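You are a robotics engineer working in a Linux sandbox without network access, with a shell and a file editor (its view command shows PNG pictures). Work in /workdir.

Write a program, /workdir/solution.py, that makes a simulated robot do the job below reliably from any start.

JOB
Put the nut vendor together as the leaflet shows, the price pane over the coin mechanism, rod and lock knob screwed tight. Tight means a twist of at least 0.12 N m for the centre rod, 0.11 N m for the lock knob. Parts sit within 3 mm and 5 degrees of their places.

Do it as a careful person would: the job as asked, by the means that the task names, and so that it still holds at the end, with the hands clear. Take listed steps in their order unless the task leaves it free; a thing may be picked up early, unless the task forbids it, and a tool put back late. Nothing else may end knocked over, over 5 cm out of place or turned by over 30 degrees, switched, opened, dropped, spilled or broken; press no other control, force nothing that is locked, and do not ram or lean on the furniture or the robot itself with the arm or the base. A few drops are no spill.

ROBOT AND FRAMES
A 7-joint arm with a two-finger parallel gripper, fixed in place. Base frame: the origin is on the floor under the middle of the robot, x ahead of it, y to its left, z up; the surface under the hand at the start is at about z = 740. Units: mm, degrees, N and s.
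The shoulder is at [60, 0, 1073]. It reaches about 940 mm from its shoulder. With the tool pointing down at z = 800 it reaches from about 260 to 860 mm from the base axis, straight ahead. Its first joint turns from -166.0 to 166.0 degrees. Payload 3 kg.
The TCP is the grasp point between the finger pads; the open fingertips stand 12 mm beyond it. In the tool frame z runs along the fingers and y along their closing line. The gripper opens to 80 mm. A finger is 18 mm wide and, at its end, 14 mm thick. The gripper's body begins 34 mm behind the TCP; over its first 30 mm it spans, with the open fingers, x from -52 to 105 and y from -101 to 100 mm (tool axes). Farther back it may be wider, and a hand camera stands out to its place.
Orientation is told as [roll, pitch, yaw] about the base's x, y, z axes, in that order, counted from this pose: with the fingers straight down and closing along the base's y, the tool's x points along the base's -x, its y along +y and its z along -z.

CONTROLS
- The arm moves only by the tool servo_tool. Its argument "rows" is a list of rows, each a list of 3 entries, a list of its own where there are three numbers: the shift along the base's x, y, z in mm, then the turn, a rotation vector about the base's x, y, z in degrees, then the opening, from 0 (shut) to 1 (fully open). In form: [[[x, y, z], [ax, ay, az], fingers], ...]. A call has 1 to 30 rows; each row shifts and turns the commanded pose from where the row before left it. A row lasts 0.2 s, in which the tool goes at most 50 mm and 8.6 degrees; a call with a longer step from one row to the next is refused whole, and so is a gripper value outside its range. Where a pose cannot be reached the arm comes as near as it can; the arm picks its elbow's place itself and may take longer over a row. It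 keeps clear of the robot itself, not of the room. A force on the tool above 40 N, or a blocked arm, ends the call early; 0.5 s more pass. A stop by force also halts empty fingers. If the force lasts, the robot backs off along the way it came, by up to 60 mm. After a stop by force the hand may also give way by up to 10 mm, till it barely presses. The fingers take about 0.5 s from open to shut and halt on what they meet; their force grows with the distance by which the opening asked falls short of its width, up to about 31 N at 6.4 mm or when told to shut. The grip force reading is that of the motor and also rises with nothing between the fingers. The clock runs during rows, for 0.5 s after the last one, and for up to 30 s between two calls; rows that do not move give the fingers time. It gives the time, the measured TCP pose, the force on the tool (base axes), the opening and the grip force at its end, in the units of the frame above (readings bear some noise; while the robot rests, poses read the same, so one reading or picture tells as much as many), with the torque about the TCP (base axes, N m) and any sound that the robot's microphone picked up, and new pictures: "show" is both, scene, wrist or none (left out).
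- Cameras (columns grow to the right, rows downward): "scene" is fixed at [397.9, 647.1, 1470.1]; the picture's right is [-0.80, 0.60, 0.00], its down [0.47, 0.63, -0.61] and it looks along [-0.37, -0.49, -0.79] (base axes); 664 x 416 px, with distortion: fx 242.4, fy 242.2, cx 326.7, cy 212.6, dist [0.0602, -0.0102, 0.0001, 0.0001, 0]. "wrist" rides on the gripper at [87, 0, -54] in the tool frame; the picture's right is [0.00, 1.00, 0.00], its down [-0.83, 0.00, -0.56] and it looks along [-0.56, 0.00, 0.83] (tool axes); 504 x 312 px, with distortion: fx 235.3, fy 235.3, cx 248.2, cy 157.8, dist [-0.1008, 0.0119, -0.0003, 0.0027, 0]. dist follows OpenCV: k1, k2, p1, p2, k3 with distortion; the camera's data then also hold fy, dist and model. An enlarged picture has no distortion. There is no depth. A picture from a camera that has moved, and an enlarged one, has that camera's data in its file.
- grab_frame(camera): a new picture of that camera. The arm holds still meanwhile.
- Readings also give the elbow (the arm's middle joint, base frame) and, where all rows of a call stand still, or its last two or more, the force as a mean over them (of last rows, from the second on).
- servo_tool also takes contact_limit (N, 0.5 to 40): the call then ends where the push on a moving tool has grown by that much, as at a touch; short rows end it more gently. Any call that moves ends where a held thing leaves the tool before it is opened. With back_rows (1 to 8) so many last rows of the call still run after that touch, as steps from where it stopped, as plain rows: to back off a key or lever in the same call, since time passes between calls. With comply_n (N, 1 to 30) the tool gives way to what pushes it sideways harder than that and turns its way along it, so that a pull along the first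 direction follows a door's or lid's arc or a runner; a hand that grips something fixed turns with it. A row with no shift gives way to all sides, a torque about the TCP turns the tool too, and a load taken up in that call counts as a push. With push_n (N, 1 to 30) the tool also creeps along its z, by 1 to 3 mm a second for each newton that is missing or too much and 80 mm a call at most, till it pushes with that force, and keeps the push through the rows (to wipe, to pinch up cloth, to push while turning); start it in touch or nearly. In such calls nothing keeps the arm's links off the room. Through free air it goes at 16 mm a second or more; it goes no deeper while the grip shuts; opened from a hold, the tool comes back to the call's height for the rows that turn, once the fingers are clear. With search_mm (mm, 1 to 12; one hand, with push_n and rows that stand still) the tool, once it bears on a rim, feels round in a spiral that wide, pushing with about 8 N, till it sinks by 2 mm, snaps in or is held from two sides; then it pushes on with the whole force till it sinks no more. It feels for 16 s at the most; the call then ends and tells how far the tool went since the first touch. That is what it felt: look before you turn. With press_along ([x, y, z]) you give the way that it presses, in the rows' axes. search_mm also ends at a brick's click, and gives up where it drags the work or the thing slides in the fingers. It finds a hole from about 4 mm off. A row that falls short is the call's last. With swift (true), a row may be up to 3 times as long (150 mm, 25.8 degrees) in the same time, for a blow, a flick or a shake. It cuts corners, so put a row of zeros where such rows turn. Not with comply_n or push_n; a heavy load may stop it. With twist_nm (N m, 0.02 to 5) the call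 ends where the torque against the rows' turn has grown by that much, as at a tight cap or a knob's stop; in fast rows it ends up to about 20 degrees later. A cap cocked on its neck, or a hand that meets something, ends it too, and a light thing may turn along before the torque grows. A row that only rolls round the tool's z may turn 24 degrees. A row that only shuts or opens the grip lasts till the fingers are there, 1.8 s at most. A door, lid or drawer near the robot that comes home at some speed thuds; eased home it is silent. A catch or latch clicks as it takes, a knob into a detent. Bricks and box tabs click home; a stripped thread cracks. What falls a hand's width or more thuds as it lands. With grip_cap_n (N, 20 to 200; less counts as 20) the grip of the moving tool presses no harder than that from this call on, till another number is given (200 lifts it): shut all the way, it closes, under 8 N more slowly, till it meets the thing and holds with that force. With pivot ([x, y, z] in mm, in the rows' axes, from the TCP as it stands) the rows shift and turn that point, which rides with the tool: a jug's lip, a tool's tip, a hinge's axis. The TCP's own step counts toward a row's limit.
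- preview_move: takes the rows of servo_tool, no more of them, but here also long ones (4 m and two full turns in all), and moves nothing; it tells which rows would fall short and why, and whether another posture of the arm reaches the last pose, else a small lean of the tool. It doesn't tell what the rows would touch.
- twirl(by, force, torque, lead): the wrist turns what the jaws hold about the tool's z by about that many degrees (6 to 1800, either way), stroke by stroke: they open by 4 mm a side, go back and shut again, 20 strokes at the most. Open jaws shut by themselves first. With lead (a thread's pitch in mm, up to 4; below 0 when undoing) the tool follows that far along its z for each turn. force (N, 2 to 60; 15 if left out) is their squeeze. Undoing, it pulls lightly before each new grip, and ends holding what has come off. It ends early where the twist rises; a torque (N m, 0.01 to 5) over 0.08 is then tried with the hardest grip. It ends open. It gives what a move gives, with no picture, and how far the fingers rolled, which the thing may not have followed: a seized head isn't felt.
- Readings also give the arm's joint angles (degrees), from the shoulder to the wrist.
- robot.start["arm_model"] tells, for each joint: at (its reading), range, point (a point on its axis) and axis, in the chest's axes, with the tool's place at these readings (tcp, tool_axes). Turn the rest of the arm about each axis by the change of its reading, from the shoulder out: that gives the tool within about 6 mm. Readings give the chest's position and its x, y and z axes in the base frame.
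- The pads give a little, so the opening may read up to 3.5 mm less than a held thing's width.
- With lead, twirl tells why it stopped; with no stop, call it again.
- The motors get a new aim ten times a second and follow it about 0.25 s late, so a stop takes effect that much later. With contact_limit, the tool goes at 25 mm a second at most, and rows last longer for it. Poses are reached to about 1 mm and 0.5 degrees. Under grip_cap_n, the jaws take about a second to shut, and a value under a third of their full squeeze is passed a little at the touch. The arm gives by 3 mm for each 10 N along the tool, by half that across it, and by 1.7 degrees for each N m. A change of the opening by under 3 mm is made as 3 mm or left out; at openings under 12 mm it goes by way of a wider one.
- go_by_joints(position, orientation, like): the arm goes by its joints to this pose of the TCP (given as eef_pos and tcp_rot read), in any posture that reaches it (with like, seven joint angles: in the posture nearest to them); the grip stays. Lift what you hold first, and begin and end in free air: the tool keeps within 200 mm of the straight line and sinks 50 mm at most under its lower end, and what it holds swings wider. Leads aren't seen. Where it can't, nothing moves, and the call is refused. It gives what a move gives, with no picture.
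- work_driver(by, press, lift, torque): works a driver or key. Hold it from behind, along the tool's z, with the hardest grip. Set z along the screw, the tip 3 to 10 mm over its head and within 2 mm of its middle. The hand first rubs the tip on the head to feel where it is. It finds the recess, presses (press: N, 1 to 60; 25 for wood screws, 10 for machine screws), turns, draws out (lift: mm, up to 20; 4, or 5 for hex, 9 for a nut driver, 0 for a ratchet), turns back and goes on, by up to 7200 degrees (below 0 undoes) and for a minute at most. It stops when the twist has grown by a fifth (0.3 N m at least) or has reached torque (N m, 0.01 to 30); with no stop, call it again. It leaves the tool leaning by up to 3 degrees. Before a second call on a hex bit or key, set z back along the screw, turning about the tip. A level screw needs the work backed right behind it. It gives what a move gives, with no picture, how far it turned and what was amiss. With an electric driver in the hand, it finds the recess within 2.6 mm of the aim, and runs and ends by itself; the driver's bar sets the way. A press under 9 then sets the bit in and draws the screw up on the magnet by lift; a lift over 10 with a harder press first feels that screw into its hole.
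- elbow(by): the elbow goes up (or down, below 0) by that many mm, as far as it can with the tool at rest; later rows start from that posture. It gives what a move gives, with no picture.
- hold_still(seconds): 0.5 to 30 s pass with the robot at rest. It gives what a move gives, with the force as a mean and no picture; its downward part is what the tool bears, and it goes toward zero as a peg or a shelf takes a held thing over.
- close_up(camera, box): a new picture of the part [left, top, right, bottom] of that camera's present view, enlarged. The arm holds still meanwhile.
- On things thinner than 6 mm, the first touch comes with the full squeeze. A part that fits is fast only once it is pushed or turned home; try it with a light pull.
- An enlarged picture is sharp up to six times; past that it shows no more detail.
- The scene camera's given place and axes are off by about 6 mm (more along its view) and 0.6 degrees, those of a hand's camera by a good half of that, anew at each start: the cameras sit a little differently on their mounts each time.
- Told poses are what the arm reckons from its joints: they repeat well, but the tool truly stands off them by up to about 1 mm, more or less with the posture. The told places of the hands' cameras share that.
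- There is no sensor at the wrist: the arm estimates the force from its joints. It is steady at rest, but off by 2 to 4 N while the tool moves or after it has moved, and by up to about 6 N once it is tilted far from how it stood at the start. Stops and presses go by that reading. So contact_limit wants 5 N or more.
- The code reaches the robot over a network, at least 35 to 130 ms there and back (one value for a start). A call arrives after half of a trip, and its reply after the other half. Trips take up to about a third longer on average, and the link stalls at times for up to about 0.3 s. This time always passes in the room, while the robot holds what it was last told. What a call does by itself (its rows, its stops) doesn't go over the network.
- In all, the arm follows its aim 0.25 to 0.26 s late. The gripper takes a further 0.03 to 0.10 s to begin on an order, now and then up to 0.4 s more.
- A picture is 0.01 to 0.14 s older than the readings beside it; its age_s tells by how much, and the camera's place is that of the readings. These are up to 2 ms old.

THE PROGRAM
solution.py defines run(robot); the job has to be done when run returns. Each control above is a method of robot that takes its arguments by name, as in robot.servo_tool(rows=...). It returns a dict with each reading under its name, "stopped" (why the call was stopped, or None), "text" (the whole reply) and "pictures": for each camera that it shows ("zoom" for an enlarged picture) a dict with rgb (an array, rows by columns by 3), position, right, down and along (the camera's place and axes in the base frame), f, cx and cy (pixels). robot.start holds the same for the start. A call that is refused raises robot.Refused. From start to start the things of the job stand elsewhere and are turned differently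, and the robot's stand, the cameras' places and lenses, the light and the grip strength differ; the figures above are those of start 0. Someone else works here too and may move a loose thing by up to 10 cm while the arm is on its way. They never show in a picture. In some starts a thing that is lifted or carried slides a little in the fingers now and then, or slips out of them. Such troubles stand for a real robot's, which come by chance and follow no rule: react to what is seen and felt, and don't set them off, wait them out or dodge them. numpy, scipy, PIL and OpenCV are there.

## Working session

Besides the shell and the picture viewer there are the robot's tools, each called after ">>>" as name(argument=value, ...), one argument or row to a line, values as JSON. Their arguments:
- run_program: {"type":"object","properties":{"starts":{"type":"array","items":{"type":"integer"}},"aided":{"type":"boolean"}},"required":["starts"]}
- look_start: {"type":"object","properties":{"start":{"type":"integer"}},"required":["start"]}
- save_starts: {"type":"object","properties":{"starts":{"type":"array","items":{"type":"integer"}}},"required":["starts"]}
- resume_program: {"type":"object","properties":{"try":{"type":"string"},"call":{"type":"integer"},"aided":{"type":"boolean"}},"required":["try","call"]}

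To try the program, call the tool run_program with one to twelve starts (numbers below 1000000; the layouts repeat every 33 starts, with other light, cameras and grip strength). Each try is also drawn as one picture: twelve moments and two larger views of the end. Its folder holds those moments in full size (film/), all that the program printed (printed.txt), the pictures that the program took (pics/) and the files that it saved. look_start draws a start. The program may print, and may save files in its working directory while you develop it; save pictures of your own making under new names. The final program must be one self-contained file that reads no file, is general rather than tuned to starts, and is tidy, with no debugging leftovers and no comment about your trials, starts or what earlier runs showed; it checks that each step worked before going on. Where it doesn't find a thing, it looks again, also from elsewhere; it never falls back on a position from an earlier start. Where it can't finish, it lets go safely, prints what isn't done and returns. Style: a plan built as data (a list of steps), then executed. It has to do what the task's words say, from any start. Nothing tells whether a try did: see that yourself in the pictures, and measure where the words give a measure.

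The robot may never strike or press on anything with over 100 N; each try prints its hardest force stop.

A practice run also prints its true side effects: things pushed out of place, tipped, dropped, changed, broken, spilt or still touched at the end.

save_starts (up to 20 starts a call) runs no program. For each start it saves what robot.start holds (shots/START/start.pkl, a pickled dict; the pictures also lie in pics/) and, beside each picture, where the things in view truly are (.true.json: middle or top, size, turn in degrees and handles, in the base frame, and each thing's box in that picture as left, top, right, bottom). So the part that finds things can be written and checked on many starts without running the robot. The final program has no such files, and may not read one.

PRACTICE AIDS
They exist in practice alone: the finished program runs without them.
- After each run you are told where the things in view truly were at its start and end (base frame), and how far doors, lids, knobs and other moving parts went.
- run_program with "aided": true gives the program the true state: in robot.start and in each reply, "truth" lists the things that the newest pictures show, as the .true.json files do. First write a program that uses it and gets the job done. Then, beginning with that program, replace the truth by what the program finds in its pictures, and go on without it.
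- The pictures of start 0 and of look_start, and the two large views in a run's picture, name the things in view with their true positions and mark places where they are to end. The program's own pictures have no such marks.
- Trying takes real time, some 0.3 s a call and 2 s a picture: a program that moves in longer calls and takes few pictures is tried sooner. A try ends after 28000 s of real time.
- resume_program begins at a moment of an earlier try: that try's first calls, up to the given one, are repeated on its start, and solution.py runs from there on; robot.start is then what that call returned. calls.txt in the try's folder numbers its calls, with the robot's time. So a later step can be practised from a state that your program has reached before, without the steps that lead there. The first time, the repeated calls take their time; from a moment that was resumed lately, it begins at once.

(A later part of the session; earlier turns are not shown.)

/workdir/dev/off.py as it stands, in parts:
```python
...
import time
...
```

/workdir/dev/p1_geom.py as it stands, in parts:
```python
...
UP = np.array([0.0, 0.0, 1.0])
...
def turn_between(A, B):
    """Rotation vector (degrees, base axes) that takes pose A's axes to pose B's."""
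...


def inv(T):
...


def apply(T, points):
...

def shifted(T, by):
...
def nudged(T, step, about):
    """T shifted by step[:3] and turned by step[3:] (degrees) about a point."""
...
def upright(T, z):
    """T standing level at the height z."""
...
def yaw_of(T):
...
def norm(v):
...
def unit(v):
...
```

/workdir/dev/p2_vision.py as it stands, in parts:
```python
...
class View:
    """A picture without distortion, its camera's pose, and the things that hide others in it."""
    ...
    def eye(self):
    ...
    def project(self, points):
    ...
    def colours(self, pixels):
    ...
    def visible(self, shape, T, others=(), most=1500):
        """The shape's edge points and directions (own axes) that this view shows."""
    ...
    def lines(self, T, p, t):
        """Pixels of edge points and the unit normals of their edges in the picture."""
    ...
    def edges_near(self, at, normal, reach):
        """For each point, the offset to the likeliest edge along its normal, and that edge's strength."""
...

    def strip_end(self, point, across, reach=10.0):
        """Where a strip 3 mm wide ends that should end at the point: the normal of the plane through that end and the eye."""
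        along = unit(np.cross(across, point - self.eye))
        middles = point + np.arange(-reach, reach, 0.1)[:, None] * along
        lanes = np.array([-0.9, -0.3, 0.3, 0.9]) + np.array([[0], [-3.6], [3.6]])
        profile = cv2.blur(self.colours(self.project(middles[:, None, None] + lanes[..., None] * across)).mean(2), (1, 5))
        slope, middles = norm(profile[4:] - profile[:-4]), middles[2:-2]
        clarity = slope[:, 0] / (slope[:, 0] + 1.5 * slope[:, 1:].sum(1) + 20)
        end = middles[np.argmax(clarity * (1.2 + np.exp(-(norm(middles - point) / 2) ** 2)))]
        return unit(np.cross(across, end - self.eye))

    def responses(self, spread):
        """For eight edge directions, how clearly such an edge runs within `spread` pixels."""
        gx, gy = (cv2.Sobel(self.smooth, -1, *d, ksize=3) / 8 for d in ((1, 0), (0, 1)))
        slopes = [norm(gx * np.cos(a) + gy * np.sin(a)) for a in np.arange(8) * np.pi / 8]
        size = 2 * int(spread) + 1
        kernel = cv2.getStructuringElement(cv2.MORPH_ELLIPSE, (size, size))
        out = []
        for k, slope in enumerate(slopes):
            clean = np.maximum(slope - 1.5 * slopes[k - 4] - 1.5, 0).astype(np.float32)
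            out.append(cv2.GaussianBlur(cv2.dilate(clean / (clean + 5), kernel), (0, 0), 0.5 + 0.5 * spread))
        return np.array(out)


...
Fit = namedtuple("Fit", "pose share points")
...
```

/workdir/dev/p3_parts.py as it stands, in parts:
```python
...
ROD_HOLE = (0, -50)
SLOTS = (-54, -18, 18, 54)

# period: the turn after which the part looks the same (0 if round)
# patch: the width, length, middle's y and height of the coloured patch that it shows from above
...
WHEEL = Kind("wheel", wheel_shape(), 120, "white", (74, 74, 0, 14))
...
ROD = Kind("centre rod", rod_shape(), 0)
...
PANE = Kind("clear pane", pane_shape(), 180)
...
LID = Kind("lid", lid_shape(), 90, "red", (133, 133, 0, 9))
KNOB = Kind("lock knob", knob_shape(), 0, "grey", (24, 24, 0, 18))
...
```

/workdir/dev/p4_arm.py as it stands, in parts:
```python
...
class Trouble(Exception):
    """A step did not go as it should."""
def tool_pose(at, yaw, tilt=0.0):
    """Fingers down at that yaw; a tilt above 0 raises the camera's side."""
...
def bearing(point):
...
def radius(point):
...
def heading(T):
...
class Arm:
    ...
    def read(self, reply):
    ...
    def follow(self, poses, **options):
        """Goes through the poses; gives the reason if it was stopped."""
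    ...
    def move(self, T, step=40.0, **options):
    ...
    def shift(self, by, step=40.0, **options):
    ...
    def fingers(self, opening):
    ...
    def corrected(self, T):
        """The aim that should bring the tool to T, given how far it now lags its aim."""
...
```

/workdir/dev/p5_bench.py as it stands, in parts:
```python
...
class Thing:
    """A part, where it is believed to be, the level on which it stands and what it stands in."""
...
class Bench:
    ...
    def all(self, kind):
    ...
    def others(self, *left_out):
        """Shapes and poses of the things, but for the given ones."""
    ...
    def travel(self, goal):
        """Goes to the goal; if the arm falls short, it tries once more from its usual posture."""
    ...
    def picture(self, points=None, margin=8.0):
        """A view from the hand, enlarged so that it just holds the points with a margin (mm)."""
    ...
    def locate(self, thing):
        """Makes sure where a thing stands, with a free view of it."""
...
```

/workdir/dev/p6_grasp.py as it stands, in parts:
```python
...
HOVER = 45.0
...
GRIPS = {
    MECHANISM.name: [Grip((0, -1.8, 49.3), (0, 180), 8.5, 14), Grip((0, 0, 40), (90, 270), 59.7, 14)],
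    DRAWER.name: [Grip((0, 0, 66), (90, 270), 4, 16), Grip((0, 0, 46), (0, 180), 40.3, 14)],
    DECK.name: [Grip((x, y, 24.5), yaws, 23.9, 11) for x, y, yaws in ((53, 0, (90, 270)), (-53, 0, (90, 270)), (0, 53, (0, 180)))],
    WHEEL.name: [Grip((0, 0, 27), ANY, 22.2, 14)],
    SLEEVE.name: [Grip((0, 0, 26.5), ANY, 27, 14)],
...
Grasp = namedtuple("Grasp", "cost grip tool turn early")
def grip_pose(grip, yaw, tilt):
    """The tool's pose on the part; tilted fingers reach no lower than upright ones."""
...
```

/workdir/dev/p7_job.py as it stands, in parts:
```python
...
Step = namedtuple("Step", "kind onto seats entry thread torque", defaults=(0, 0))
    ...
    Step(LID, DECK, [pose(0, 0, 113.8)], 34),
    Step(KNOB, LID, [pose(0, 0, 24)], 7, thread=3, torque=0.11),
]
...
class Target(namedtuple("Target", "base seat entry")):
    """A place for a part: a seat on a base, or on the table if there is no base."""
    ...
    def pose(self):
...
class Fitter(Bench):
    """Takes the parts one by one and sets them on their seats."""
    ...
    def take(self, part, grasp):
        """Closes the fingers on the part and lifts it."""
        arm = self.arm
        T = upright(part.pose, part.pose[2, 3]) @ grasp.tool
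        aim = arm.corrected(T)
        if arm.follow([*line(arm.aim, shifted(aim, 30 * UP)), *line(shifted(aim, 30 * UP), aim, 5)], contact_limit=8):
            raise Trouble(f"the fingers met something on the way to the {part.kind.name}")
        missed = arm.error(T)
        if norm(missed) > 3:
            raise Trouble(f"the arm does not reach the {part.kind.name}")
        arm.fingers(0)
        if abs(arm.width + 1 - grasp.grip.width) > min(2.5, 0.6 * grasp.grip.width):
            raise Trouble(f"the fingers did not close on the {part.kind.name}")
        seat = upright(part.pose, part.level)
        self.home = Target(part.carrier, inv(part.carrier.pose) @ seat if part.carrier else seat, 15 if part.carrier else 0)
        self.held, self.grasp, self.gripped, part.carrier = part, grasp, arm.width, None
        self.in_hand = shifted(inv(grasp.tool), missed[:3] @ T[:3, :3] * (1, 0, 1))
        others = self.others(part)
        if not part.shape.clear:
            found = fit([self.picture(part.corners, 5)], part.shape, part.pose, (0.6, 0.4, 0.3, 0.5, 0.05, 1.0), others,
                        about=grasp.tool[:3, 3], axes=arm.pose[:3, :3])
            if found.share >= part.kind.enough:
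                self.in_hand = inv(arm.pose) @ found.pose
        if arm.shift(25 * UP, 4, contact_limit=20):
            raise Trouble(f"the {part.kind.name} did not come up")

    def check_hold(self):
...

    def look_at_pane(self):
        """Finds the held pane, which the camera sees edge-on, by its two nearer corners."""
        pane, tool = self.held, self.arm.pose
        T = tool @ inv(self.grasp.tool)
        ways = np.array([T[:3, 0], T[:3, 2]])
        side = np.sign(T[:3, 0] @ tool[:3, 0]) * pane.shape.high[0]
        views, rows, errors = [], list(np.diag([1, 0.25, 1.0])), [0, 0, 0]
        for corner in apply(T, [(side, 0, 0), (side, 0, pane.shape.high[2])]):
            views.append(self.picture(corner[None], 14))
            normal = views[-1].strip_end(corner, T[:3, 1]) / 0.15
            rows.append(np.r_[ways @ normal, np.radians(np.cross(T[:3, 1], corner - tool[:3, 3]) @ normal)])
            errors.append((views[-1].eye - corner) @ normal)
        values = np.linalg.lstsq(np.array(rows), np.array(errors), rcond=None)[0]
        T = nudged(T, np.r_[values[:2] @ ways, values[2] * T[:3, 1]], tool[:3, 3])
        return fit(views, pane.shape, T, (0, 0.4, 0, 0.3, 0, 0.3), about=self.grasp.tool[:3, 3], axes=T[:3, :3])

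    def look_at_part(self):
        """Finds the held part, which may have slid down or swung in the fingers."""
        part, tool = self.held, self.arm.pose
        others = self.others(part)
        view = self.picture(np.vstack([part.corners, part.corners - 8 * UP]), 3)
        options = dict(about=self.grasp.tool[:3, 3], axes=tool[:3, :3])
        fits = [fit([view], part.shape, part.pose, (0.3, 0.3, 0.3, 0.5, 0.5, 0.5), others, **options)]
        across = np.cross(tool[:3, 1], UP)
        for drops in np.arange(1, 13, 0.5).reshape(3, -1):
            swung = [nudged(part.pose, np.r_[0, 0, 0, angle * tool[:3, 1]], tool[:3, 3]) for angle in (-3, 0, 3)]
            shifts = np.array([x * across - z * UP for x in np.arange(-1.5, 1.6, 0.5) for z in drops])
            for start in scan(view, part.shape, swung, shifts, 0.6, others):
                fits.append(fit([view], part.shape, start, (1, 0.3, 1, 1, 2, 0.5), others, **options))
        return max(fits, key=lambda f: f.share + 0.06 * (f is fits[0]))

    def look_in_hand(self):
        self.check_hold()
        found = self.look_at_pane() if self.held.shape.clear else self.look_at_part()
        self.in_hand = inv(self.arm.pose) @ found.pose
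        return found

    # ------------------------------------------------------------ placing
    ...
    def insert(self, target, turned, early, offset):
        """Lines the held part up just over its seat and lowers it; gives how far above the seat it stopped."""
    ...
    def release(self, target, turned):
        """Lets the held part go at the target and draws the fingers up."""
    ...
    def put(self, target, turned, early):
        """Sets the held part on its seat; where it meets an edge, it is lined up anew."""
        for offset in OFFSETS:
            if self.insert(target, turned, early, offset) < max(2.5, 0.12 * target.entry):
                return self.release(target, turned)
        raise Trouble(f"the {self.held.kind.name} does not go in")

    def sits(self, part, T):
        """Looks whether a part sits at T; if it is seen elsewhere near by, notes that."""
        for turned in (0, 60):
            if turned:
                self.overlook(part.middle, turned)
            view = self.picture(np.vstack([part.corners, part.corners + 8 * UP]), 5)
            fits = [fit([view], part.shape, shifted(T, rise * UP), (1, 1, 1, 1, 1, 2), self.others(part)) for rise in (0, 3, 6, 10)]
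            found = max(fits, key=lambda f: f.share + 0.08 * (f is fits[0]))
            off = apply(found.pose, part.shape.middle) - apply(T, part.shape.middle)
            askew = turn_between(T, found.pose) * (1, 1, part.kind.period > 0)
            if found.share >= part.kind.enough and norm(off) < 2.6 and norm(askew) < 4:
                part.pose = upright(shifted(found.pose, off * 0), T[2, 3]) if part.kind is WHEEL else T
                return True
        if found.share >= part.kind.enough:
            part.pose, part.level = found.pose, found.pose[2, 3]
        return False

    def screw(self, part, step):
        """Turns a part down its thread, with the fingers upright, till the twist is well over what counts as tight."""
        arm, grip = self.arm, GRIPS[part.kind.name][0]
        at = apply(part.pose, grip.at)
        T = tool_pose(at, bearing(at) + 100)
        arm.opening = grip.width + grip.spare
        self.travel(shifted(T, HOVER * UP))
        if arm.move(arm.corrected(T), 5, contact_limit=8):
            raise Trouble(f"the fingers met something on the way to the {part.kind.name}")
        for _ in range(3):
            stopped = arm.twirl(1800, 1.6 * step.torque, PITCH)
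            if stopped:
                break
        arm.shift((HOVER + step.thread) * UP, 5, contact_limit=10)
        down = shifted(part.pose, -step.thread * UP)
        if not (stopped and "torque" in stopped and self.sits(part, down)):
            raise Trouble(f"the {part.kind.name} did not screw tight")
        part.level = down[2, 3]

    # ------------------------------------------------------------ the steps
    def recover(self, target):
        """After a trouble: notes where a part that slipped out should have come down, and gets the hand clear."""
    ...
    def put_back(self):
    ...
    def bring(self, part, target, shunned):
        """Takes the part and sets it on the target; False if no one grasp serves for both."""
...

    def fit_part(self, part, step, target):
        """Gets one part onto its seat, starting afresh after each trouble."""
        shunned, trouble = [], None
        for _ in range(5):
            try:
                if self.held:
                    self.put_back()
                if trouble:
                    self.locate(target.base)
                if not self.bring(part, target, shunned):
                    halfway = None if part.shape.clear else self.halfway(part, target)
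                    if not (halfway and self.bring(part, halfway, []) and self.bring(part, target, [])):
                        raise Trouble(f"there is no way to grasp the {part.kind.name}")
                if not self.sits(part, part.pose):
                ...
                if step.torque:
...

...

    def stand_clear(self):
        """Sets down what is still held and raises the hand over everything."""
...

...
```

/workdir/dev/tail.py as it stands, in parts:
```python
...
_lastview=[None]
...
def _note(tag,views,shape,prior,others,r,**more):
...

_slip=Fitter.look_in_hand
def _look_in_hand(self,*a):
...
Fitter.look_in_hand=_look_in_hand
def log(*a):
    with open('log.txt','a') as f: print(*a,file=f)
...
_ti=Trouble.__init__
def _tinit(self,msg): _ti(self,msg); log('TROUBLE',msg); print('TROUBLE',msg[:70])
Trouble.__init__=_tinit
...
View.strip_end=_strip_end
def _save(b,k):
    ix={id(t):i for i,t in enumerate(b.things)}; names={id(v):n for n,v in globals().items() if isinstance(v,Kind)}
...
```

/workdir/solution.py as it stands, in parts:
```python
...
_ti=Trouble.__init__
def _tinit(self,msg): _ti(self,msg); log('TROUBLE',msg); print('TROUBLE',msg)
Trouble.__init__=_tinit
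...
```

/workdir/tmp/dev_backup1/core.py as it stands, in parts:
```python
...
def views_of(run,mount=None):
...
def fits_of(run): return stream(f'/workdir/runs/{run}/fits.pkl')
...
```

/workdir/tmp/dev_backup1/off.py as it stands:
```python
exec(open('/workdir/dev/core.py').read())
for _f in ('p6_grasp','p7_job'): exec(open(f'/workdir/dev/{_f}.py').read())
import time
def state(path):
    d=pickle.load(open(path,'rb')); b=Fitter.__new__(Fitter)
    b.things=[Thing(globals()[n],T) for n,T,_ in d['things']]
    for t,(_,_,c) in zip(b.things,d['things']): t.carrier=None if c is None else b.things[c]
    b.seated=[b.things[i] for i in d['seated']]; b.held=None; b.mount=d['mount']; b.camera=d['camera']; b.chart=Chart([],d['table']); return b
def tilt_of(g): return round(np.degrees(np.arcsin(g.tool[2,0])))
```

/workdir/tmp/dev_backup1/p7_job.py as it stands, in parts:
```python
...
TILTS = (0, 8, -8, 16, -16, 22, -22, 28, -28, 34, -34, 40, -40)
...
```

View /workdir/tmp/m.png

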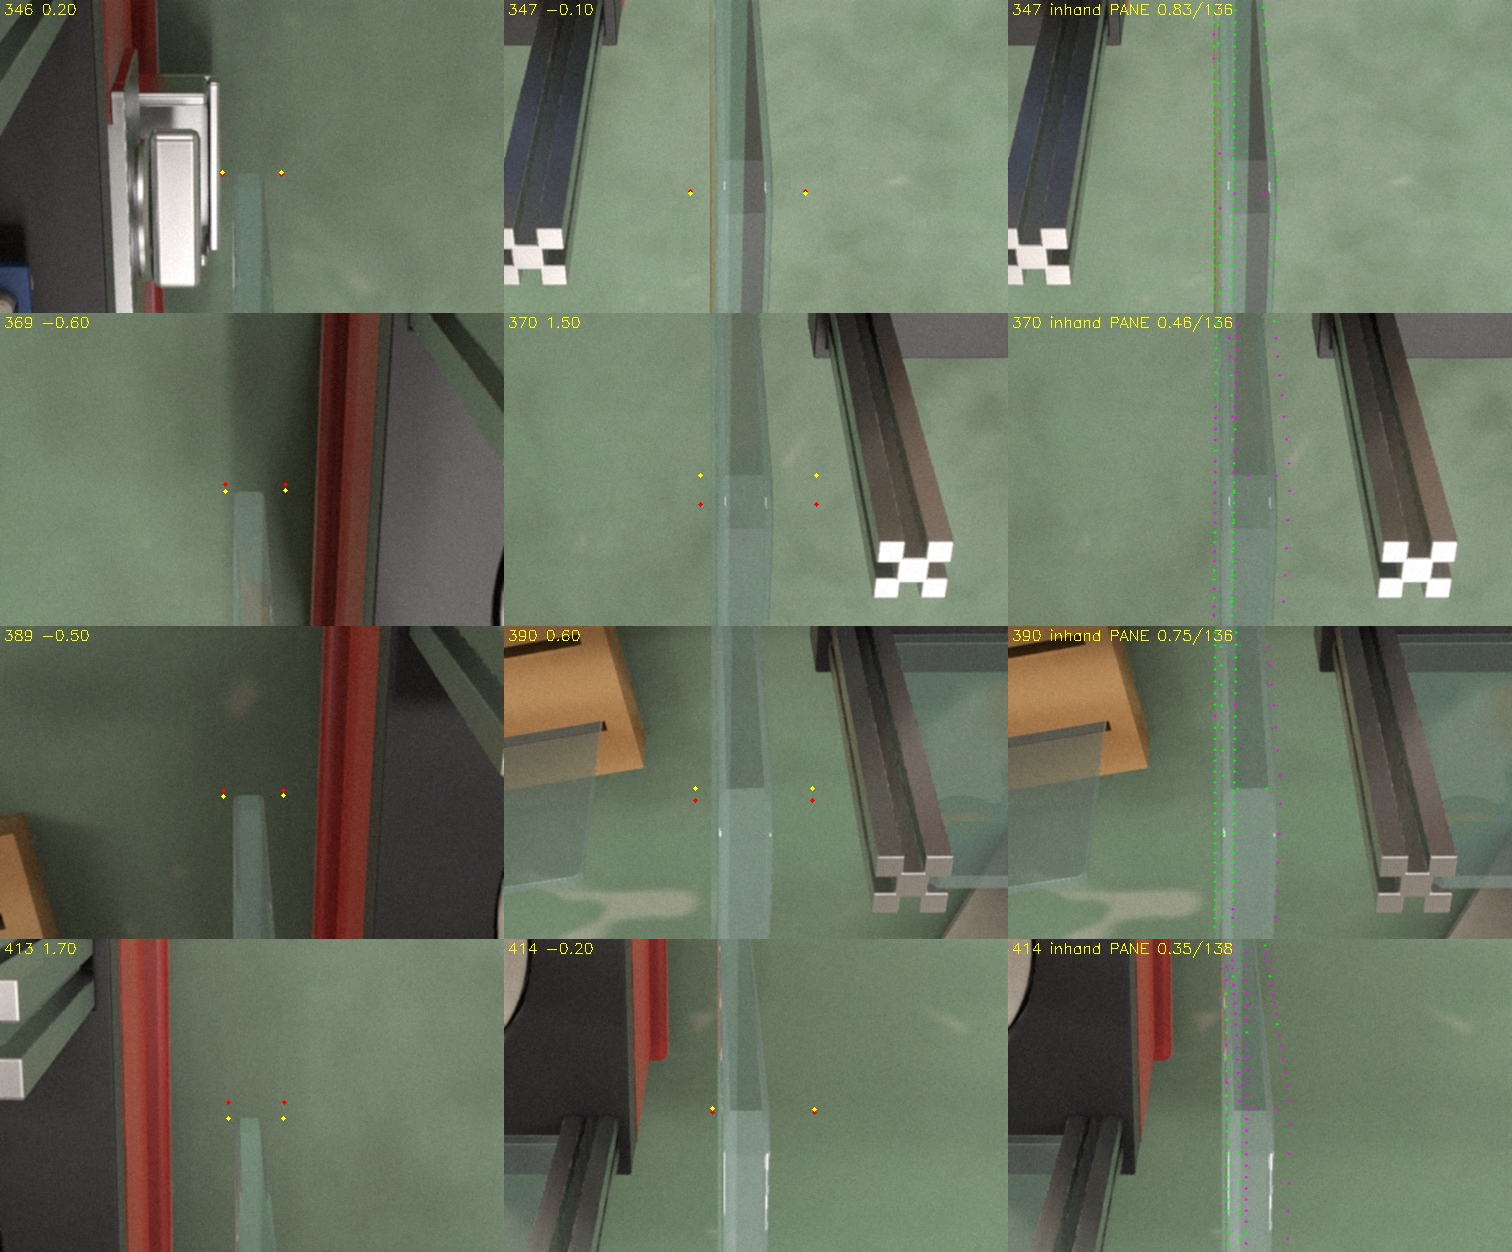

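```bash
cd /workdir && python3 - <<'E'
p='dev/p2_vision.py'; s=open(p).read()
a=s.index("    def strip_end("); b=s.index("    def responses(")
s=s[:a]+'''    def strip_end(self, point, across):
        """Where, near the point, the look of a strip 3 mm wide changes while the ground beside it stays the same."""
        middles = point + np.arange(-10, 10, 0.1)[:, None] * unit(np.cross(across, point - self.eye))
        lanes = np.array([-0.75, -0.25, 0.25, 0.75]) + np.array([[0], [-3.4], [3.4]])
        profile = cv2.blur(self.colours(self.project(middles[:, None, None] + lanes[..., None] * across)).mean(2), (1, 5))
        slope, middles = norm(profile[4:] - profile[:-4]), middles[2:-2]
        clarity = slope[:, 0] / (slope[:, 0] + 1.5 * slope[:, 1:].sum(1) + 30)
        return middles[np.argmax(clarity * (1.5 + np.exp(-(norm(middles - point) / 2) ** 2)))]

    def strip_offset(self, points, across):
        """How far across from the points lies the middle of a strip 3 mm wide."""
        steps = np.arange(-34, 35) * 0.1
        profile = self.colours(self.project(points[:, None] + steps[:, None] * across)).mean(0)
        slope = np.sqrt(np.convolve(norm(profile[2:] - profile[:-2]), [1, 2, 3, 2, 1], "same"))
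        return steps[16:-16][np.argmax(slope[:-30] + slope[30:])]

'''+s[b:]
open(p,'w').write(s)

p='dev/p7_job.py'; s=open(p).read()
a=s.index("    def look_at_pane("); b=s.index("    def look_at_part(")
s=s[:a]+'''    def look_at_pane(self):
        """The pose of the held pane, which the camera sees edge-on, from the two ends of its nearer edge."""
        tool = self.arm.pose
        T = tool @ inv(self.grasp.tool)
        along, across, up = T[:3, :3].T
        side = np.sign(along @ tool[:3, 0]) * self.held.shape.high[0]
        rows, errors = list(np.diag([1, 0.25, 1])), [0, 0, 0]
        for height in (CHAMFER, self.held.shape.high[2] - CHAMFER):
            corner = apply(T, (side, 0, height))
            view = self.picture(corner[None], 14)
            end = view.strip_end(corner, across)
            if height == CHAMFER:
                T = shifted(T, across * view.strip_offset(end + np.arange(2, 12, 0.5)[:, None] * up, across))
            normal = unit(np.cross(across, end - view.eye)) / 0.15
            rows.append([along @ normal, up @ normal, np.radians(np.cross(across, corner - tool[:3, 3]) @ normal)])
            errors.append((end - corner) @ normal)
        forward, rise, swing = np.linalg.lstsq(np.array(rows), np.array(errors), rcond=None)[0]
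        return nudged(T, np.r_[forward * along + rise * up, swing * across], tool[:3, 3])

'''+s[b:]
s=s.replace('"""Finds the held part, which may have slid down or swung in the fingers."""','"""The pose of the held part, which may have slid down or swung in the fingers."""')
s=s.replace("return max(fits, key=lambda f: f.share + 0.06 * (f is fits[0]))","return max(fits, key=lambda f: f.share + 0.06 * (f is fits[0])).pose")
s=s.replace('''        found = self.look_at_pane() if self.held.shape.clear else self.look_at_part()
        self.in_hand = inv(self.arm.pose) @ found.pose
        return found
''','''        self.in_hand = inv(self.arm.pose) @ (self.look_at_pane() if self.held.shape.clear else self.look_at_part())
''')
open(p,'w').write(s)
p='dev/p3_parts.py'; s=open(p).read()
s=s.replace("SLOTS = (-54, -18, 18, 54)\n","SLOTS = (-54, -18, 18, 54)\nCHAMFER = 2.0\n")
open(p,'w').write(s)
E
cat > tmp/a.py <<'E'
exec(open('/workdir/dev/off.py').read())
V=views_of('029_start3'); F=[f for f in fits_of('029_start3') if f['tag']=='inhand' and f['name']=='PANE']
for f in F:
    n=f['n'][0]; b=Fitter.__new__(Fitter); b.arm=type('A',(),dict(pose=f['tool']))(); b.held=Thing(PANE,f['prior'])
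    q=[V[n-1],V[n]]; b.picture=lambda *a: q.pop(0)
    G=min([grip_pose(GRIPS[PANE.name][0],y,t) for y in (0,180) for t in TILTS],key=lambda G: norm(turn_between(f['tool']@inv(G),f['prior'])))
    b.grasp=Grasp(0,None,G,0,0); T=b.look_at_pane(); N=f['tool']@inv(G)
    print(n,'new',(inv(N)@T)[:3,3],turn_between(np.eye(4),inv(N)@T),'old',(inv(N)@f['pose'])[:3,3],turn_between(np.eye(4),inv(N)@f['pose']), 'tool y',N[:3,1]@f['tool'][:3,1])
E
python3 tmp/a.py
```

```text
347 new [-0.5  -1.7  -0.65] [ 0.    0.22 -0.  ] old [-0.26 -0.4   0.09] [-0.14  0.14 -0.01] tool y 1.0000000000000004
370 new [ 0.36 -0.7  -0.37] [ 0.  -0.2  0. ] old [ 1.29 -0.56 -1.87] [-0.26 -0.76 -0.29] tool y 1.0000000000000002
390 new [-0.25 -0.5   0.82] [ 0.    0.17 -0.  ] old [ 0.79 -0.5  -0.7 ] [-0.14 -0.44  0.01] tool y 1.0
414 new [ -5.76  -1.7  -17.24] [-0.    5.41  0.  ] old [-1.93 -0.1  -0.17] [0.19 1.01 0.51] tool y -0.9999999999999999
```

```bash
cd /workdir && cat > tmp/a.py <<'E'
exec(open('/workdir/dev/off.py').read())
V=views_of('029_start3'); F=[f for f in fits_of('029_start3') if f['tag']=='inhand' and f['name']=='PANE']
np.set_printoptions(precision=1,linewidth=250)
for f in F:
    n=f['n'][0]
    G=min([grip_pose(GRIPS[PANE.name][0],y,t) for y in (0,180) for t in TILTS],key=lambda G: norm(turn_between(f['tool']@inv(G),f['prior'])))
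    N=f['tool']@inv(G); side=np.sign(N[:3,0]@f['tool'][:3,0])*51; across=N[:3,1]
    for v,h in ((V[n-1],2),(V[n],91)):
        point=apply(N,(side,0,h)); s=np.arange(-10,10,0.1)
        middles = point + s[:, None] * unit(np.cross(across, point - v.eye))
        lanes = np.array([-0.75, -0.25, 0.25, 0.75]) + np.array([[0], [-3.4], [3.4]])
        profile = cv2.blur(v.colours(v.project(middles[:, None, None] + lanes[..., None] * across)).mean(2), (1, 5))
        slope = norm(profile[4:] - profile[:-4]); s=s[2:-2]
        pk=[i for i in range(1,len(s)-1) if slope[i,0]>=slope[i-1,0] and slope[i,0]>slope[i+1,0]]; pk=sorted(pk,key=lambda i:-slope[i,0])[:3]
        print(n,h,[(round(float(s[i]),1),slope[i].round(1).tolist()) for i in pk])
        if h==2:
            end=middles[2:-2][pk[0]]; steps = np.arange(-34, 35) * 0.1
            pr=v.colours(v.project((end+np.arange(2,12,.5)[:,None]*N[:3,2])[:,None]+steps[:,None]*across)).mean(0); print(norm(pr[2:]-pr[:-2]).round().astype(int))
E
python3 tmp/a.py
```

```text
347 2 [(0.6, [13.0, 3.200000047683716, 2.4000000953674316]), (-0.8, [4.400000095367432, 0.4000000059604645, 0.6000000238418579]), (-6.0, [3.200000047683716, 1.2000000476837158, 4.900000095367432])]
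[80 53 45 26  9  2  0  2  2  2  1  1  1  4  5  6  6  3  3  7  7  3  2  0  2  1  0  1  1  1  1  1  1  1  1  0  2  2  4 11 15 16 10  3 14 11  2  1  1  3  1  0  0  2  1  1  0  2  0  2  1  1  1  0  1  0  1]
347 91 [(0.4, [21.399999618530273, 2.0, 1.600000023841858]), (-2.4, [18.0, 2.700000047683716, 2.0]), (8.0, [4.300000190734863, 3.700000047683716, 4.699999809265137])]
370 2 [(-0.2, [31.100000381469727, 2.200000047683716, 0.5]), (-8.7, [6.5, 0.6000000238418579, 2.5]), (-1.3, [3.9000000953674316, 1.5, 1.100000023841858])]
[ 3  3  4  4  4  6  6  5  4  3  6 16 17  9  2  2  4  3  2  2  2  1  2  1  1  2  2  2  2  1  1  2  1  1  1  2  4 11 16 18 25 31 24 12  4  3  6  7  5  5  6  5  5  5  6  5  4  4  4  4  2  1  2  2  1  1  1]
370 91 [(0.3, [14.100000381469727, 0.699999988079071, 0.8999999761581421]), (-2.5, [11.100000381469727, 4.0, 1.5]), (1.5, [5.099999904632568, 2.200000047683716, 0.800000011920929])]
390 2 [(0.1, [33.70000076293945, 0.699999988079071, 1.2000000476837158]), (-1.3, [6.0, 0.20000000298023224, 1.100000023841858]), (9.0, [4.900000095367432, 3.200000047683716, 0.5])]
[ 3  3  1  0  1  1  1  0  1  2  0 11 26 30 16  3  1  4  8  7  4  3  2  1  1  1  1  3  2  1  2  0  1  1  1  0  3  8 13 13  7  7 18 29 22  7  1  1  1  1  2  2  2  2  0  0  1  1  1  2  0  1  2  3  2  0  2]
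390 91 [(-0.6, [26.700000762939453, 2.200000047683716, 1.7000000476837158]), (7.7, [4.099999904632568, 6.300000190734863, 1.2999999523162842]), (7.5, [4.099999904632568, 7.800000190734863, 1.2000000476837158])]
414 2 [(1.3, [12.600000381469727, 2.0, 0.30000001192092896]), (2.5, [3.799999952316284, 0.4000000059604645, 0.699999988079071]), (-1.3, [3.5, 0.5, 0.800000011920929])]
[ 2  2  1  1  1  0  1  1  1  1  2  1  1  1  2  1  1  1  1  3  2  0  0  0  1  3  3  3  2  8 20 25 16  5  1  2  1  1  1  2  2  1  2  1  1  1  1  1  1  6 18 25 16  3  1  5  7  4  1  1  1  1  1  1  1  0  2]
414 91 [(3.4, [27.100000381469727, 4.099999904632568, 1.399999976158142]), (0.7, [21.0, 0.4000000059604645, 5.5]), (4.3, [12.600000381469727, 1.7999999523162842, 0.6000000238418579])]
```

```bash
cd /workdir && python3 - <<'E'
p='dev/p2_vision.py'; s=open(p).read()
a=s.index("    def strip_end("); b=s.index("    def responses(")
s=s[:a]+'''    def strip_end(self, point, across, second=0.0):
        """Where, near the point, a strip 3 mm wide changes its look, and again `second` mm on, while the ground beside it does not."""
        middles = point + np.arange(-10, 10, 0.1)[:, None] * unit(np.cross(point - self.eye, across))
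        lanes = np.array([-0.75, -0.25, 0.25, 0.75]) + np.array([[0], [-3.4], [3.4]])
        profile = cv2.blur(self.colours(self.project(middles[:, None, None] + lanes[..., None] * across)).mean(2), (1, 5))
        slope, middles = norm(profile[4:] - profile[:-4]), middles[2:-2]
        clarity = slope[:, 0] / (slope[:, 0] + 1.5 * slope[:, 1:].sum(1) + 30)
        clarity += 0.8 * np.roll(clarity, -round(10 * second))
        return middles[np.argmax(clarity * (1.5 + np.exp(-(norm(middles - point) / 2) ** 2)))]

    def strip_offset(self, points, across):
        """How far across from the points lies the middle of a strip 2 to 3 mm wide."""
        steps = np.arange(-34, 35) * 0.1
        profile = self.colours(self.project(points[:, None] + steps[:, None] * across)).mean(0)
        slope = np.convolve(norm(profile[2:] - profile[:-2]), [1, 2, 1], "same")
        middles = np.arange(17, len(slope) - 17)
        mirrored = sum(np.minimum(slope[middles - half], slope[middles + half]) for half in range(8, 18))
        return steps[1 + middles[np.argmax(mirrored)]]

'''+s[b:]
open(p,'w').write(s)
p='dev/p7_job.py'; s=open(p).read()
s=s.replace('''        along, across, up = T[:3, :3].T
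''','''        along, across, up = T[:3, 0], tool[:3, 1], T[:3, 2]
''')
s=s.replace('''        for height in (CHAMFER, self.held.shape.high[2] - CHAMFER):
''','''        for height, second in ((CHAMFER, 0), (self.held.shape.high[2] - CHAMFER, 1.4 * CHAMFER)):
''').replace("view.strip_end(corner, across)\n            if height == CHAMFER:","view.strip_end(corner, across, second)\n            if not second:")
open(p,'w').write(s)
E
cat > tmp/a.py <<'E'
exec(open('/workdir/dev/off.py').read())
V=views_of('029_start3'); F=[f for f in fits_of('029_start3') if f['tag']=='inhand' and f['name']=='PANE']
_se=View.strip_end
def se(v,p,a,*k):
    e=_se(v,p,a,*k); print('  end',round((e-p)@unit(np.cross(p-v.eye,a)),2),end=' '); return e
View.strip_end=se
for f in F:
    n=f['n'][0]; b=Fitter.__new__(Fitter); b.arm=type('A',(),dict(pose=f['tool']))(); b.held=Thing(PANE,f['prior'])
    q=[V[n-1],V[n]]; b.picture=lambda *a: q.pop(0)
    G=min([grip_pose(GRIPS[PANE.name][0],y,t) for y in (0,180) for t in TILTS],key=lambda G: norm(turn_between(f['tool']@inv(G),f['prior'])))
    b.grasp=Grasp(0,None,G,0,0); T=b.look_at_pane(); N=f['tool']@inv(G)
    print(n,'new',(inv(N)@T)[:3,3],turn_between(np.eye(4),inv(N)@T),'old',(inv(N)@f['pose'])[:3,3],turn_between(np.eye(4),inv(N)@f['pose']))
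E
python3 tmp/a.py
```

```text
  end -0.6   end -0.4 347 new [-0.5  -0.4  -0.65] [-0.    0.22 -0.  ] old [-0.26 -0.4   0.09] [-0.14  0.14 -0.01]
  end 0.2   end -0.3 370 new [ 0.36 -0.7  -0.37] [-0.  -0.2  0. ] old [ 1.29 -0.56 -1.87] [-0.26 -0.76 -0.29]
  end -0.0   end 0.6 390 new [-0.25 -0.5   0.82] [ 0.    0.17 -0.  ] old [ 0.79 -0.5  -0.7 ] [-0.14 -0.44  0.01]
  end 1.3   end 0.7 414 new [-1.17  0.8   1.28] [0.  0.5 0. ] old [-1.93 -0.1  -0.17] [0.19 1.01 0.51]
```

```bash
cd /workdir && python3 - <<'E'
p='dev/p7_job.py'; s=open(p).read()
s=s.replace("Step(KNOB, LID, [pose(0, 0, 24)], 7, thread=3, torque=0.11)","Step(KNOB, LID, [pose(0, 0, 28.3)], 7, thread=6.8, torque=0.11)")
s=s.replace('''        if arm.shift(25 * UP, 4, contact_limit=20):
            raise Trouble(f"the {part.kind.name} did not come up")
''','''        if not self.lift(25):
            self.release(self.home, 0)
            raise Trouble(f"the {part.kind.name} did not come up")

    def lift(self, height):
        """Draws the held part straight up; if it is caught, eases it back and gives False."""
        arm, start = self.arm, self.arm.aim
        step, limit = (1.5, 9) if self.held.kind in (ROD, KNOB) else (4, 20)
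        stopped = arm.shift(height * UP, step, contact_limit=limit)
        self.check_hold()
        if stopped:
            arm.move(start, 2, contact_limit=limit)
        return not stopped
''')
s=s.replace('''            if self.insert(target, turned, early, offset) < max(2.5, 0.12 * target.entry):
''','''            if self.insert(target, turned, early, offset) < max(2.5, 0.12 * target.entry) or not self.lift(12):
''')
a=s.index("    def sits(self"); b=s.index("        for turned in (0, 60):")
s=s[:a]+'''    def sits(self, part, target):
        """Looks whether a part sits on the target; if it is seen elsewhere near by, notes that."""
        period = part.kind.period or 1
        T = target.pose @ pose(yaw=period * round((yaw_of(part.pose) - yaw_of(target.pose)) / period))
'''+s[b:]
s=s.replace('''                part.pose = upright(shifted(found.pose, off * 0), T[2, 3]) if part.kind is WHEEL else T
''','''                part.pose, part.level = upright(found.pose, T[2, 3]) if part.kind is WHEEL else T, target.level
''')
s=s.replace("def screw(self, part, step):","def screw(self, part, step, target):")
s=s.replace('''        arm.opening = grip.width + grip.spare
        self.travel(shifted(T, HOVER * UP))
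        if arm.move(''','''        arm.opening = grip.width + grip.spare
        self.travel(shifted(T, HOVER * UP))
        if arm.move(''')
s=s.replace('''        down = shifted(part.pose, -step.thread * UP)
        if not (stopped and "torque" in stopped and self.sits(part, down)):
            raise Trouble(f"the {part.kind.name} did not screw tight")
        part.level = down[2, 3]
''','''        down = self.sits(part, target._replace(seat=shifted(target.seat, -step.thread * UP)))
        if not (down and stopped and "torque" in stopped):
            raise Trouble(f"the {part.kind.name} did not screw tight")
''')
a=s.index("    def fit_part(self"); b=s.index("    def stand_clear(self")
s=s[:a]+'''    def seat(self, part, target, shunned):
        """Gets a part onto its seat, by way of the table if it needs two grasps."""
        if part.carrier is target.base and self.sits(part, target):
            return
        if not self.bring(part, target, shunned):
            halfway = None if part.shape.clear else self.halfway(part, target)
            if not (halfway and self.bring(part, halfway, []) and self.bring(part, target, [])):
                raise Trouble(f"there is no way to grasp the {part.kind.name}")
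        if not self.sits(part, target):
            raise Trouble(f"the {part.kind.name} does not sit on its seat")

    def persist(self, action, target):
        """Carries out an action at the target, starting afresh after each trouble."""
        trouble = None
        for _ in range(5):
            try:
                if self.held:
                    self.put_back()
                if trouble:
                    self.locate(target.base)
                return action()
            except Trouble as error:
                trouble = error
                self.recover(target)
        raise trouble

    def do(self, step):
        """Fills the step's seats, the farthest first, each with the nearest part that is left."""
        base = self.all(step.onto)[0]
        for seat in sorted(step.seats, key=lambda seat: -radius((base.pose @ seat)[:3, 3])):
            part = min((thing for thing in self.all(step.kind) if thing not in self.seated), key=lambda thing: radius(thing.middle))
            target = Target(base, seat, step.entry)
            self.persist(functools.partial(self.seat, part, target, []), target)
            if step.torque:
                self.persist(functools.partial(self.screw, part, step, target), target)
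            self.seated.append(part)

'''+s[b:]
open(p,'w').write(s)

p='dev/tail.py'; s=open(p).read()
a=s.index("_slip=Fitter.look_in_hand"); b=s.index("def log(*a)")
s=s[:a]+'''_slip=Fitter.look_in_hand
def _look_in_hand(self,*a):
    prior=self.arm.pose@self.in_hand; _slip(self,*a); T=self.arm.pose@self.in_hand; v=_lastview[0]; o=self.others(self.held)
    p,t=v.visible(self.held.shape,T,o); sh=0
    if len(p): off,st=v.edges_near(*v.lines(T,p,t),1.5); sh=np.mean((abs(off)<0.9)&(st>0.2))
    _note('inhand',[v],self.held.shape,prior,o,Fit(T,sh,len(p)),tool=self.arm.pose)
Fitter.look_in_hand=_look_in_hand
'''+s[b:]
a=s.index("_se=View.strip_end"); b=s.index("def _save(b,k)")
s=s[:a]+'''_se=View.strip_end
def _strip_end(v,point,across,*a):
    e=_se(v,point,across,*a); s=(e-point)@unit(np.cross(point-v.eye,across)); im=np.ascontiguousarray(v.rgb[:,:,::-1]).copy()
    for q,c in ((point,(0,0,255)),(e,(0,255,255))):
        for y in (-3,3): cv2.circle(im,tuple(np.round(v.project(q+y*across)).astype(int).tolist()),2,c,-1)
    cv2.putText(im,f'{v.n} {s:.2f}',(3,14),0,0.5,(0,255,255),1); _os.makedirs('dbg',exist_ok=True); cv2.imwrite(f'dbg/{v.n:04d}_end.jpg',im); log('    end',v.n,round(s,2)); return e
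View.strip_end=_strip_end
'''+s[b:]
s=s.replace("_ti(self,msg); log('TROUBLE',msg); print('TROUBLE',msg)","_ti(self,msg); log('TROUBLE',msg); print('TROUBLE',msg[:70])")
open(p,'w').write(s)
E
cat > dev/t_tight.py <<'E'
_screw=Fitter.screw
def _screw2(self,part,step,target):
    _screw(self,part,step,target)
    arm=self.arm; grip=GRIPS[part.kind.name][0]; at=apply(part.pose,grip.at); T=tool_pose(at,bearing(at)+60)
    arm.opening=grip.width+grip.spare; self.travel(shifted(T,HOVER*UP)); arm.move(arm.corrected(T),5,contact_limit=8); arm.fingers(0)
    out=[]
    for k in range(16):
        arm.follow([nudged(arm.aim,np.r_[0,0,0,0,0,-1.0],arm.aim[:3,3])]); out.append((round(heading(arm.pose)-heading(T),1),arm.reply['moment'][2]))
        if abs(out[-1][1]-out[0][1])>0.3: break
    log('TIGHT',part.kind.name,out); print('TIGHT',[(float(a),b) for a,b in out])
    arm.fingers(grip.width+grip.spare); arm.shift(HOVER*UP,5)
Fitter.screw=_screw2
E
cp runs/029_start3/state11.pkl tmp/s3_knob.pkl; echo /workdir/tmp/s3_knob.pkl > resume.txt; ./build.sh t_tight.py t_job.py
```

```text
(no output)
```

>>> run_program(
  starts=[0,1,2,4],
  aided=true,
)

```text
start 0: the program ran to its end; ended at 1396 s after 542 calls; force stops 0; side effects: none; picture: runs/030_start0/film.png
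truly, at the start (base frame, mm): coin drawer middle [486.0, 70.0, 775.0], turned 26.0 degrees; coin mechanism middle [433.0, 140.0, 762.0], turned 10.0 degrees; hopper deck middle [479.0, 472.0, 761.0], turned 42.0 degrees; portion wheel middle [345.0, 214.0, 752.0], turned 84.0 degrees; portion sleeve middle [262.0, 326.0, 750.0], turned 3.0 degrees; portion sleeve middle [184.0, 451.0, 750.0], turned 163.0 degrees; portion sleeve middle [439.0, 605.0, 750.0], turned -40.0 degrees; chute cover middle [307.0, 405.0, 750.0], turned -18.0 degrees; corner post middle [755.0, -18.0, 800.0], turned -76.0 degrees; corner post middle [769.0, -72.0, 800.0], turned -76.0 degrees; corner post middle [804.0, -6.0, 800.0], turned -76.0 degrees; corner post middle [817.0, -60.0, 800.0], turned -76.0 degrees; clear pane middle [792.0, 310.0, 791.0], turned -25.0 degrees; clear pane middle [777.0, 278.0, 791.0], turned -25.0 degrees; clear pane middle [762.0, 245.0, 791.0], turned -25.0 degrees; price pane middle [746.0, 212.0, 791.0], turned -25.0 degrees
truly, at the end (base frame, mm): coin mechanism middle [486.0, 217.0, 802.0], turned -45.0 degrees; hopper deck middle [530.0, 263.0, 839.0], turned -45.0 degrees; portion wheel middle [530.0, 263.0, 841.0], turned 75.0 degrees; portion sleeve middle [505.0, 269.0, 840.0], turned -89.0 degrees; chute cover middle [516.0, 249.0, 863.0], turned -46.0 degrees; corner post middle [607.0, 262.0, 884.0], turned -45.0 degrees; corner post middle [530.0, 339.0, 884.0], turned -45.0 degrees; corner post middle [530.0, 186.0, 884.0], turned -45.0 degrees; corner post middle [453.0, 263.0, 884.0], turned -46.0 degrees; clear pane middle [492.0, 301.0, 891.0], turned -135.0 degrees; clear pane middle [568.0, 301.0, 891.0], turned 135.0 degrees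; price pane middle [492.0, 224.0, 891.0], turned 135.0 degrees; vendor lid middle [530.0, 263.0, 943.0], turned -45.0 degrees; lock knob middle [530.0, 262.0, 964.0], turned -160.0 degrees; vendor body middle [525.0, 257.0, 804.0], turned -45.0 degrees
TROUBLE the centre rod did not screw tight
TIGHT [(-0.7, -0.04), (-1.7, 0.06), (-2.6, 0.17), (-3.7, 0.22), (-4.6, 0.32)]
TROUBLE the fingers met something on the way to the lock knob
TIGHT [(-0.6, 0.28), (-1.7, 0.3), (-2.7, 0.24), (-3.8, 0.45), (-4.7, 0.5), (-5.6, 0.48), (-6.7, 0.27), (-7.8, 0.31), (-8.6, 0.16), (-9.7, 0.24), (-10.6, 0.32), (-11.4, 0.29), (-12.4, 0.32), (-13.4, 0.28), (-14.4, 0.41), (-15.7, 0.36)]
END after call 540 real 2268

start 1: the program ran to its end; ended at 1272 s after 574 calls; force stops 0; side effects: none; picture: runs/030_start1/film.png
truly, at the start (base frame, mm): coin drawer middle [562.0, 200.0, 775.0], turned -48.0 degrees; coin mechanism middle [711.0, 473.0, 762.0], turned -175.0 degrees; hopper deck middle [427.0, 585.0, 761.0], turned -49.0 degrees; portion wheel middle [366.0, 351.0, 752.0], turned 26.0 degrees; portion sleeve middle [176.0, 644.0, 750.0], turned 72.0 degrees; portion sleeve middle [292.0, 431.0, 750.0], turned -143.0 degrees; portion sleeve middle [355.0, 495.0, 750.0], turned 118.0 degrees; chute cover middle [261.0, 509.0, 750.0], turned 128.0 degrees; corner post middle [807.0, 163.0, 800.0], turned -61.0 degrees; corner post middle [834.0, 114.0, 800.0], turned -61.0 degrees; corner post middle [851.0, 187.0, 800.0], turned -61.0 degrees; corner post middle [878.0, 138.0, 800.0], turned -61.0 degrees; clear pane middle [687.0, 344.0, 791.0], turned -29.0 degrees; clear pane middle [670.0, 312.0, 791.0], turned -29.0 degrees; clear pane middle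 [652.0, 281.0, 791.0], turned -29.0 degrees; price pane middle [635.0, 249.0, 791.0], turned -29.0 degrees
truly, at the end (base frame, mm): coin mechanism middle [486.0, 359.0, 802.0], turned -45.0 degrees; hopper deck middle [530.0, 404.0, 839.0], turned -45.0 degrees; portion wheel middle [530.0, 403.0, 841.0], turned 75.0 degrees; portion sleeve middle [504.0, 409.0, 840.0], turned -27.0 degrees; chute cover middle [516.0, 391.0, 863.0], turned -46.0 degrees; corner post middle [531.0, 481.0, 884.0], turned -135.0 degrees; corner post middle [530.0, 326.0, 884.0], turned -45.0 degrees; corner post middle [453.0, 404.0, 884.0], turned -45.0 degrees; clear pane middle [492.0, 442.0, 891.0], turned -135.0 degrees; clear pane middle [568.0, 365.0, 891.0], turned -135.0 degrees; price pane middle [492.0, 365.0, 891.0], turned 135.0 degrees; vendor lid middle [530.0, 403.0, 943.0], turned 135.0 degrees; lock knob middle [530.0, 403.0, 964.0], turned -139.0 degrees; vendor body middle [525.0, 398.0, 804.0], turned -45.0 degrees
TROUBLE the centre rod did not screw tight
TIGHT [(-0.4, 0.2), (-1.4, 0.12), (-2.5, 0.24), (-3.6, 0.22), (-4.5, 0.32), (-5.6, 0.24), (-6.5, 0.24), (-7.6, 0.24), (-8.5, 0.27), (-9.6, 0.27), (-10.7, 0.24), (-11.7, 0.18), (-12.7, 0.19), (-13.7, 0.02), (-14.8, 0.09), (-15.4, 0.08)]
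TIGHT [(-0.3, 0.17), (-1.4, 0.25), (-2.5, 0.33), (-3.1, 0.27), (-4.3, 0.26), (-5.4, 0.27), (-6.3, 0.33), (-7.4, 0.25), (-8.3, 0.17), (-9.2, 0.26), (-10.2, 0.28), (-11.3, 0.29), (-12.3, 0.34), (-13.2, 0.32), (-14.3, 0.2), (-15.5, 0.28)]
END after call 572 real 2105

start 2: the program ran to its end; ended at 233 s after 123 calls; force stops 0; side effects: none; picture: runs/030_start2/film.png
truly, at the start (base frame, mm): coin drawer middle [844.0, 381.0, 775.0], turned -62.0 degrees; coin mechanism middle [641.0, -45.0, 762.0], turned -2.0 degrees; hopper deck middle [501.0, 476.0, 761.0], turned -144.0 degrees; portion wheel middle [326.0, 302.0, 752.0], turned 50.0 degrees; portion sleeve middle [348.0, 465.0, 750.0], turned -132.0 degrees; portion sleeve middle [163.0, 446.0, 750.0], turned -113.0 degrees; portion sleeve middle [150.0, 560.0, 750.0], turned -8.0 degrees; chute cover middle [264.0, 409.0, 750.0], turned 56.0 degrees; corner post middle [791.0, 0.0, 800.0], turned -26.0 degrees; corner post middle [841.0, -24.0, 800.0], turned -26.0 degrees; corner post middle [812.0, 45.0, 800.0], turned -26.0 degrees; corner post middle [863.0, 21.0, 800.0], turned -26.0 degrees; clear pane middle [734.0, 184.0, 791.0], turned -43.0 degrees; clear pane middle [710.0, 157.0, 791.0], turned -43.0 degrees; clear pane middle [685.0, 131.0, 791.0], turned -43.0 degrees; price pane middle [660.0, 105.0, 791.0], turned -43.0 degrees
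truly, at the end (base frame, mm): coin drawer middle [592.0, 324.0, 787.0], turned 135.0 degrees; coin mechanism middle [521.0, 253.0, 802.0], turned -45.0 degrees; hopper deck middle [501.0, 476.0, 761.0], turned -144.0 degrees; portion wheel middle [326.0, 302.0, 752.0], turned 50.0 degrees; portion sleeve middle [348.0, 465.0, 750.0], turned -132.0 degrees; portion sleeve middle [163.0, 446.0, 750.0], turned -113.0 degrees; portion sleeve middle [150.0, 560.0, 750.0], turned -8.0 degrees; chute cover middle [264.0, 409.0, 750.0], turned 56.0 degrees; corner post middle [791.0, 0.0, 800.0], turned -26.0 degrees; corner post middle [841.0, -24.0, 800.0], turned -26.0 degrees; corner post middle [812.0, 45.0, 800.0], turned -26.0 degrees; corner post middle [863.0, 21.0, 800.0], turned -26.0 degrees; clear pane middle [734.0, 184.0, 791.0], turned -43.0 degrees; clear pane middle [710.0, 157.0, 791.0], turned -43.0 degrees; clear pane middle [685.0, 131.0, 791.0], turned -43.0 degrees; price pane middle [660.0, 105.0, 791.0], turned -43.0 degrees
TROUBLE there is no way to grasp the deck
TROUBLE there is no way to grasp the deck
TROUBLE there is no way to grasp the deck
TROUBLE there is no way to grasp the deck
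TROUBLE there is no way to grasp the deck
GAVE UP at step 2 there is no way to grasp the deck

start 4: the program ran to its end; ended at 218 s after 112 calls; force stops 0; side effects: none; picture: runs/030_start4/film.png
truly, at the start (base frame, mm): coin drawer middle [642.0, -119.0, 775.0], turned -106.0 degrees; coin mechanism middle [895.0, 72.0, 762.0], turned -44.0 degrees; hopper deck middle [508.0, 328.0, 761.0], turned -43.0 degrees; portion wheel middle [386.0, 104.0, 752.0], turned -92.0 degrees; portion sleeve middle [125.0, 379.0, 750.0], turned 18.0 degrees; portion sleeve middle [324.0, 286.0, 750.0], turned -130.0 degrees; portion sleeve middle [451.0, 235.0, 750.0], turned 23.0 degrees; chute cover middle [237.0, 410.0, 750.0], turned 44.0 degrees; corner post middle [820.0, -65.0, 800.0], turned -24.0 degrees; corner post middle [871.0, -88.0, 800.0], turned -24.0 degrees; corner post middle [841.0, -19.0, 800.0], turned -24.0 degrees; corner post middle [892.0, -42.0, 800.0], turned -24.0 degrees; clear pane middle [743.0, 107.0, 791.0], turned -48.0 degrees; clear pane middle [716.0, 83.0, 791.0], turned -48.0 degrees; clear pane middle [689.0, 59.0, 791.0], turned -48.0 degrees; price pane middle [662.0, 35.0, 791.0], turned -48.0 degrees
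truly, at the end (base frame, mm): coin drawer middle [642.0, -119.0, 775.0], turned -106.0 degrees; coin mechanism middle [895.0, 72.0, 762.0], turned -44.0 degrees; hopper deck middle [508.0, 328.0, 761.0], turned -43.0 degrees; portion wheel middle [386.0, 104.0, 752.0], turned -92.0 degrees; portion sleeve middle [125.0, 379.0, 750.0], turned 18.0 degrees; portion sleeve middle [324.0, 286.0, 750.0], turned -130.0 degrees; portion sleeve middle [451.0, 235.0, 750.0], turned 23.0 degrees; chute cover middle [237.0, 410.0, 750.0], turned 44.0 degrees; corner post middle [820.0, -65.0, 800.0], turned -24.0 degrees; corner post middle [871.0, -88.0, 800.0], turned -24.0 degrees; corner post middle [841.0, -19.0, 800.0], turned -24.0 degrees; corner post middle [892.0, -42.0, 800.0], turned -24.0 degrees; clear pane middle [743.0, 107.0, 791.0], turned -48.0 degrees; clear pane middle [716.0, 83.0, 791.0], turned -48.0 degrees; clear pane middle [689.0, 59.0, 791.0], turned -48.0 degrees; price pane middle [662.0, 35.0, 791.0], turned -48.0 degrees
TROUBLE there is no way to grasp the coin mechanism
TROUBLE there is no way to grasp the coin mechanism
TROUBLE there is no way to grasp the coin mechanism
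TROUBLE there is no way to grasp the coin mechanism
TROUBLE there is no way to grasp the coin mechanism
GAVE UP at step 0 there is no way to grasp the coin mechanism
```

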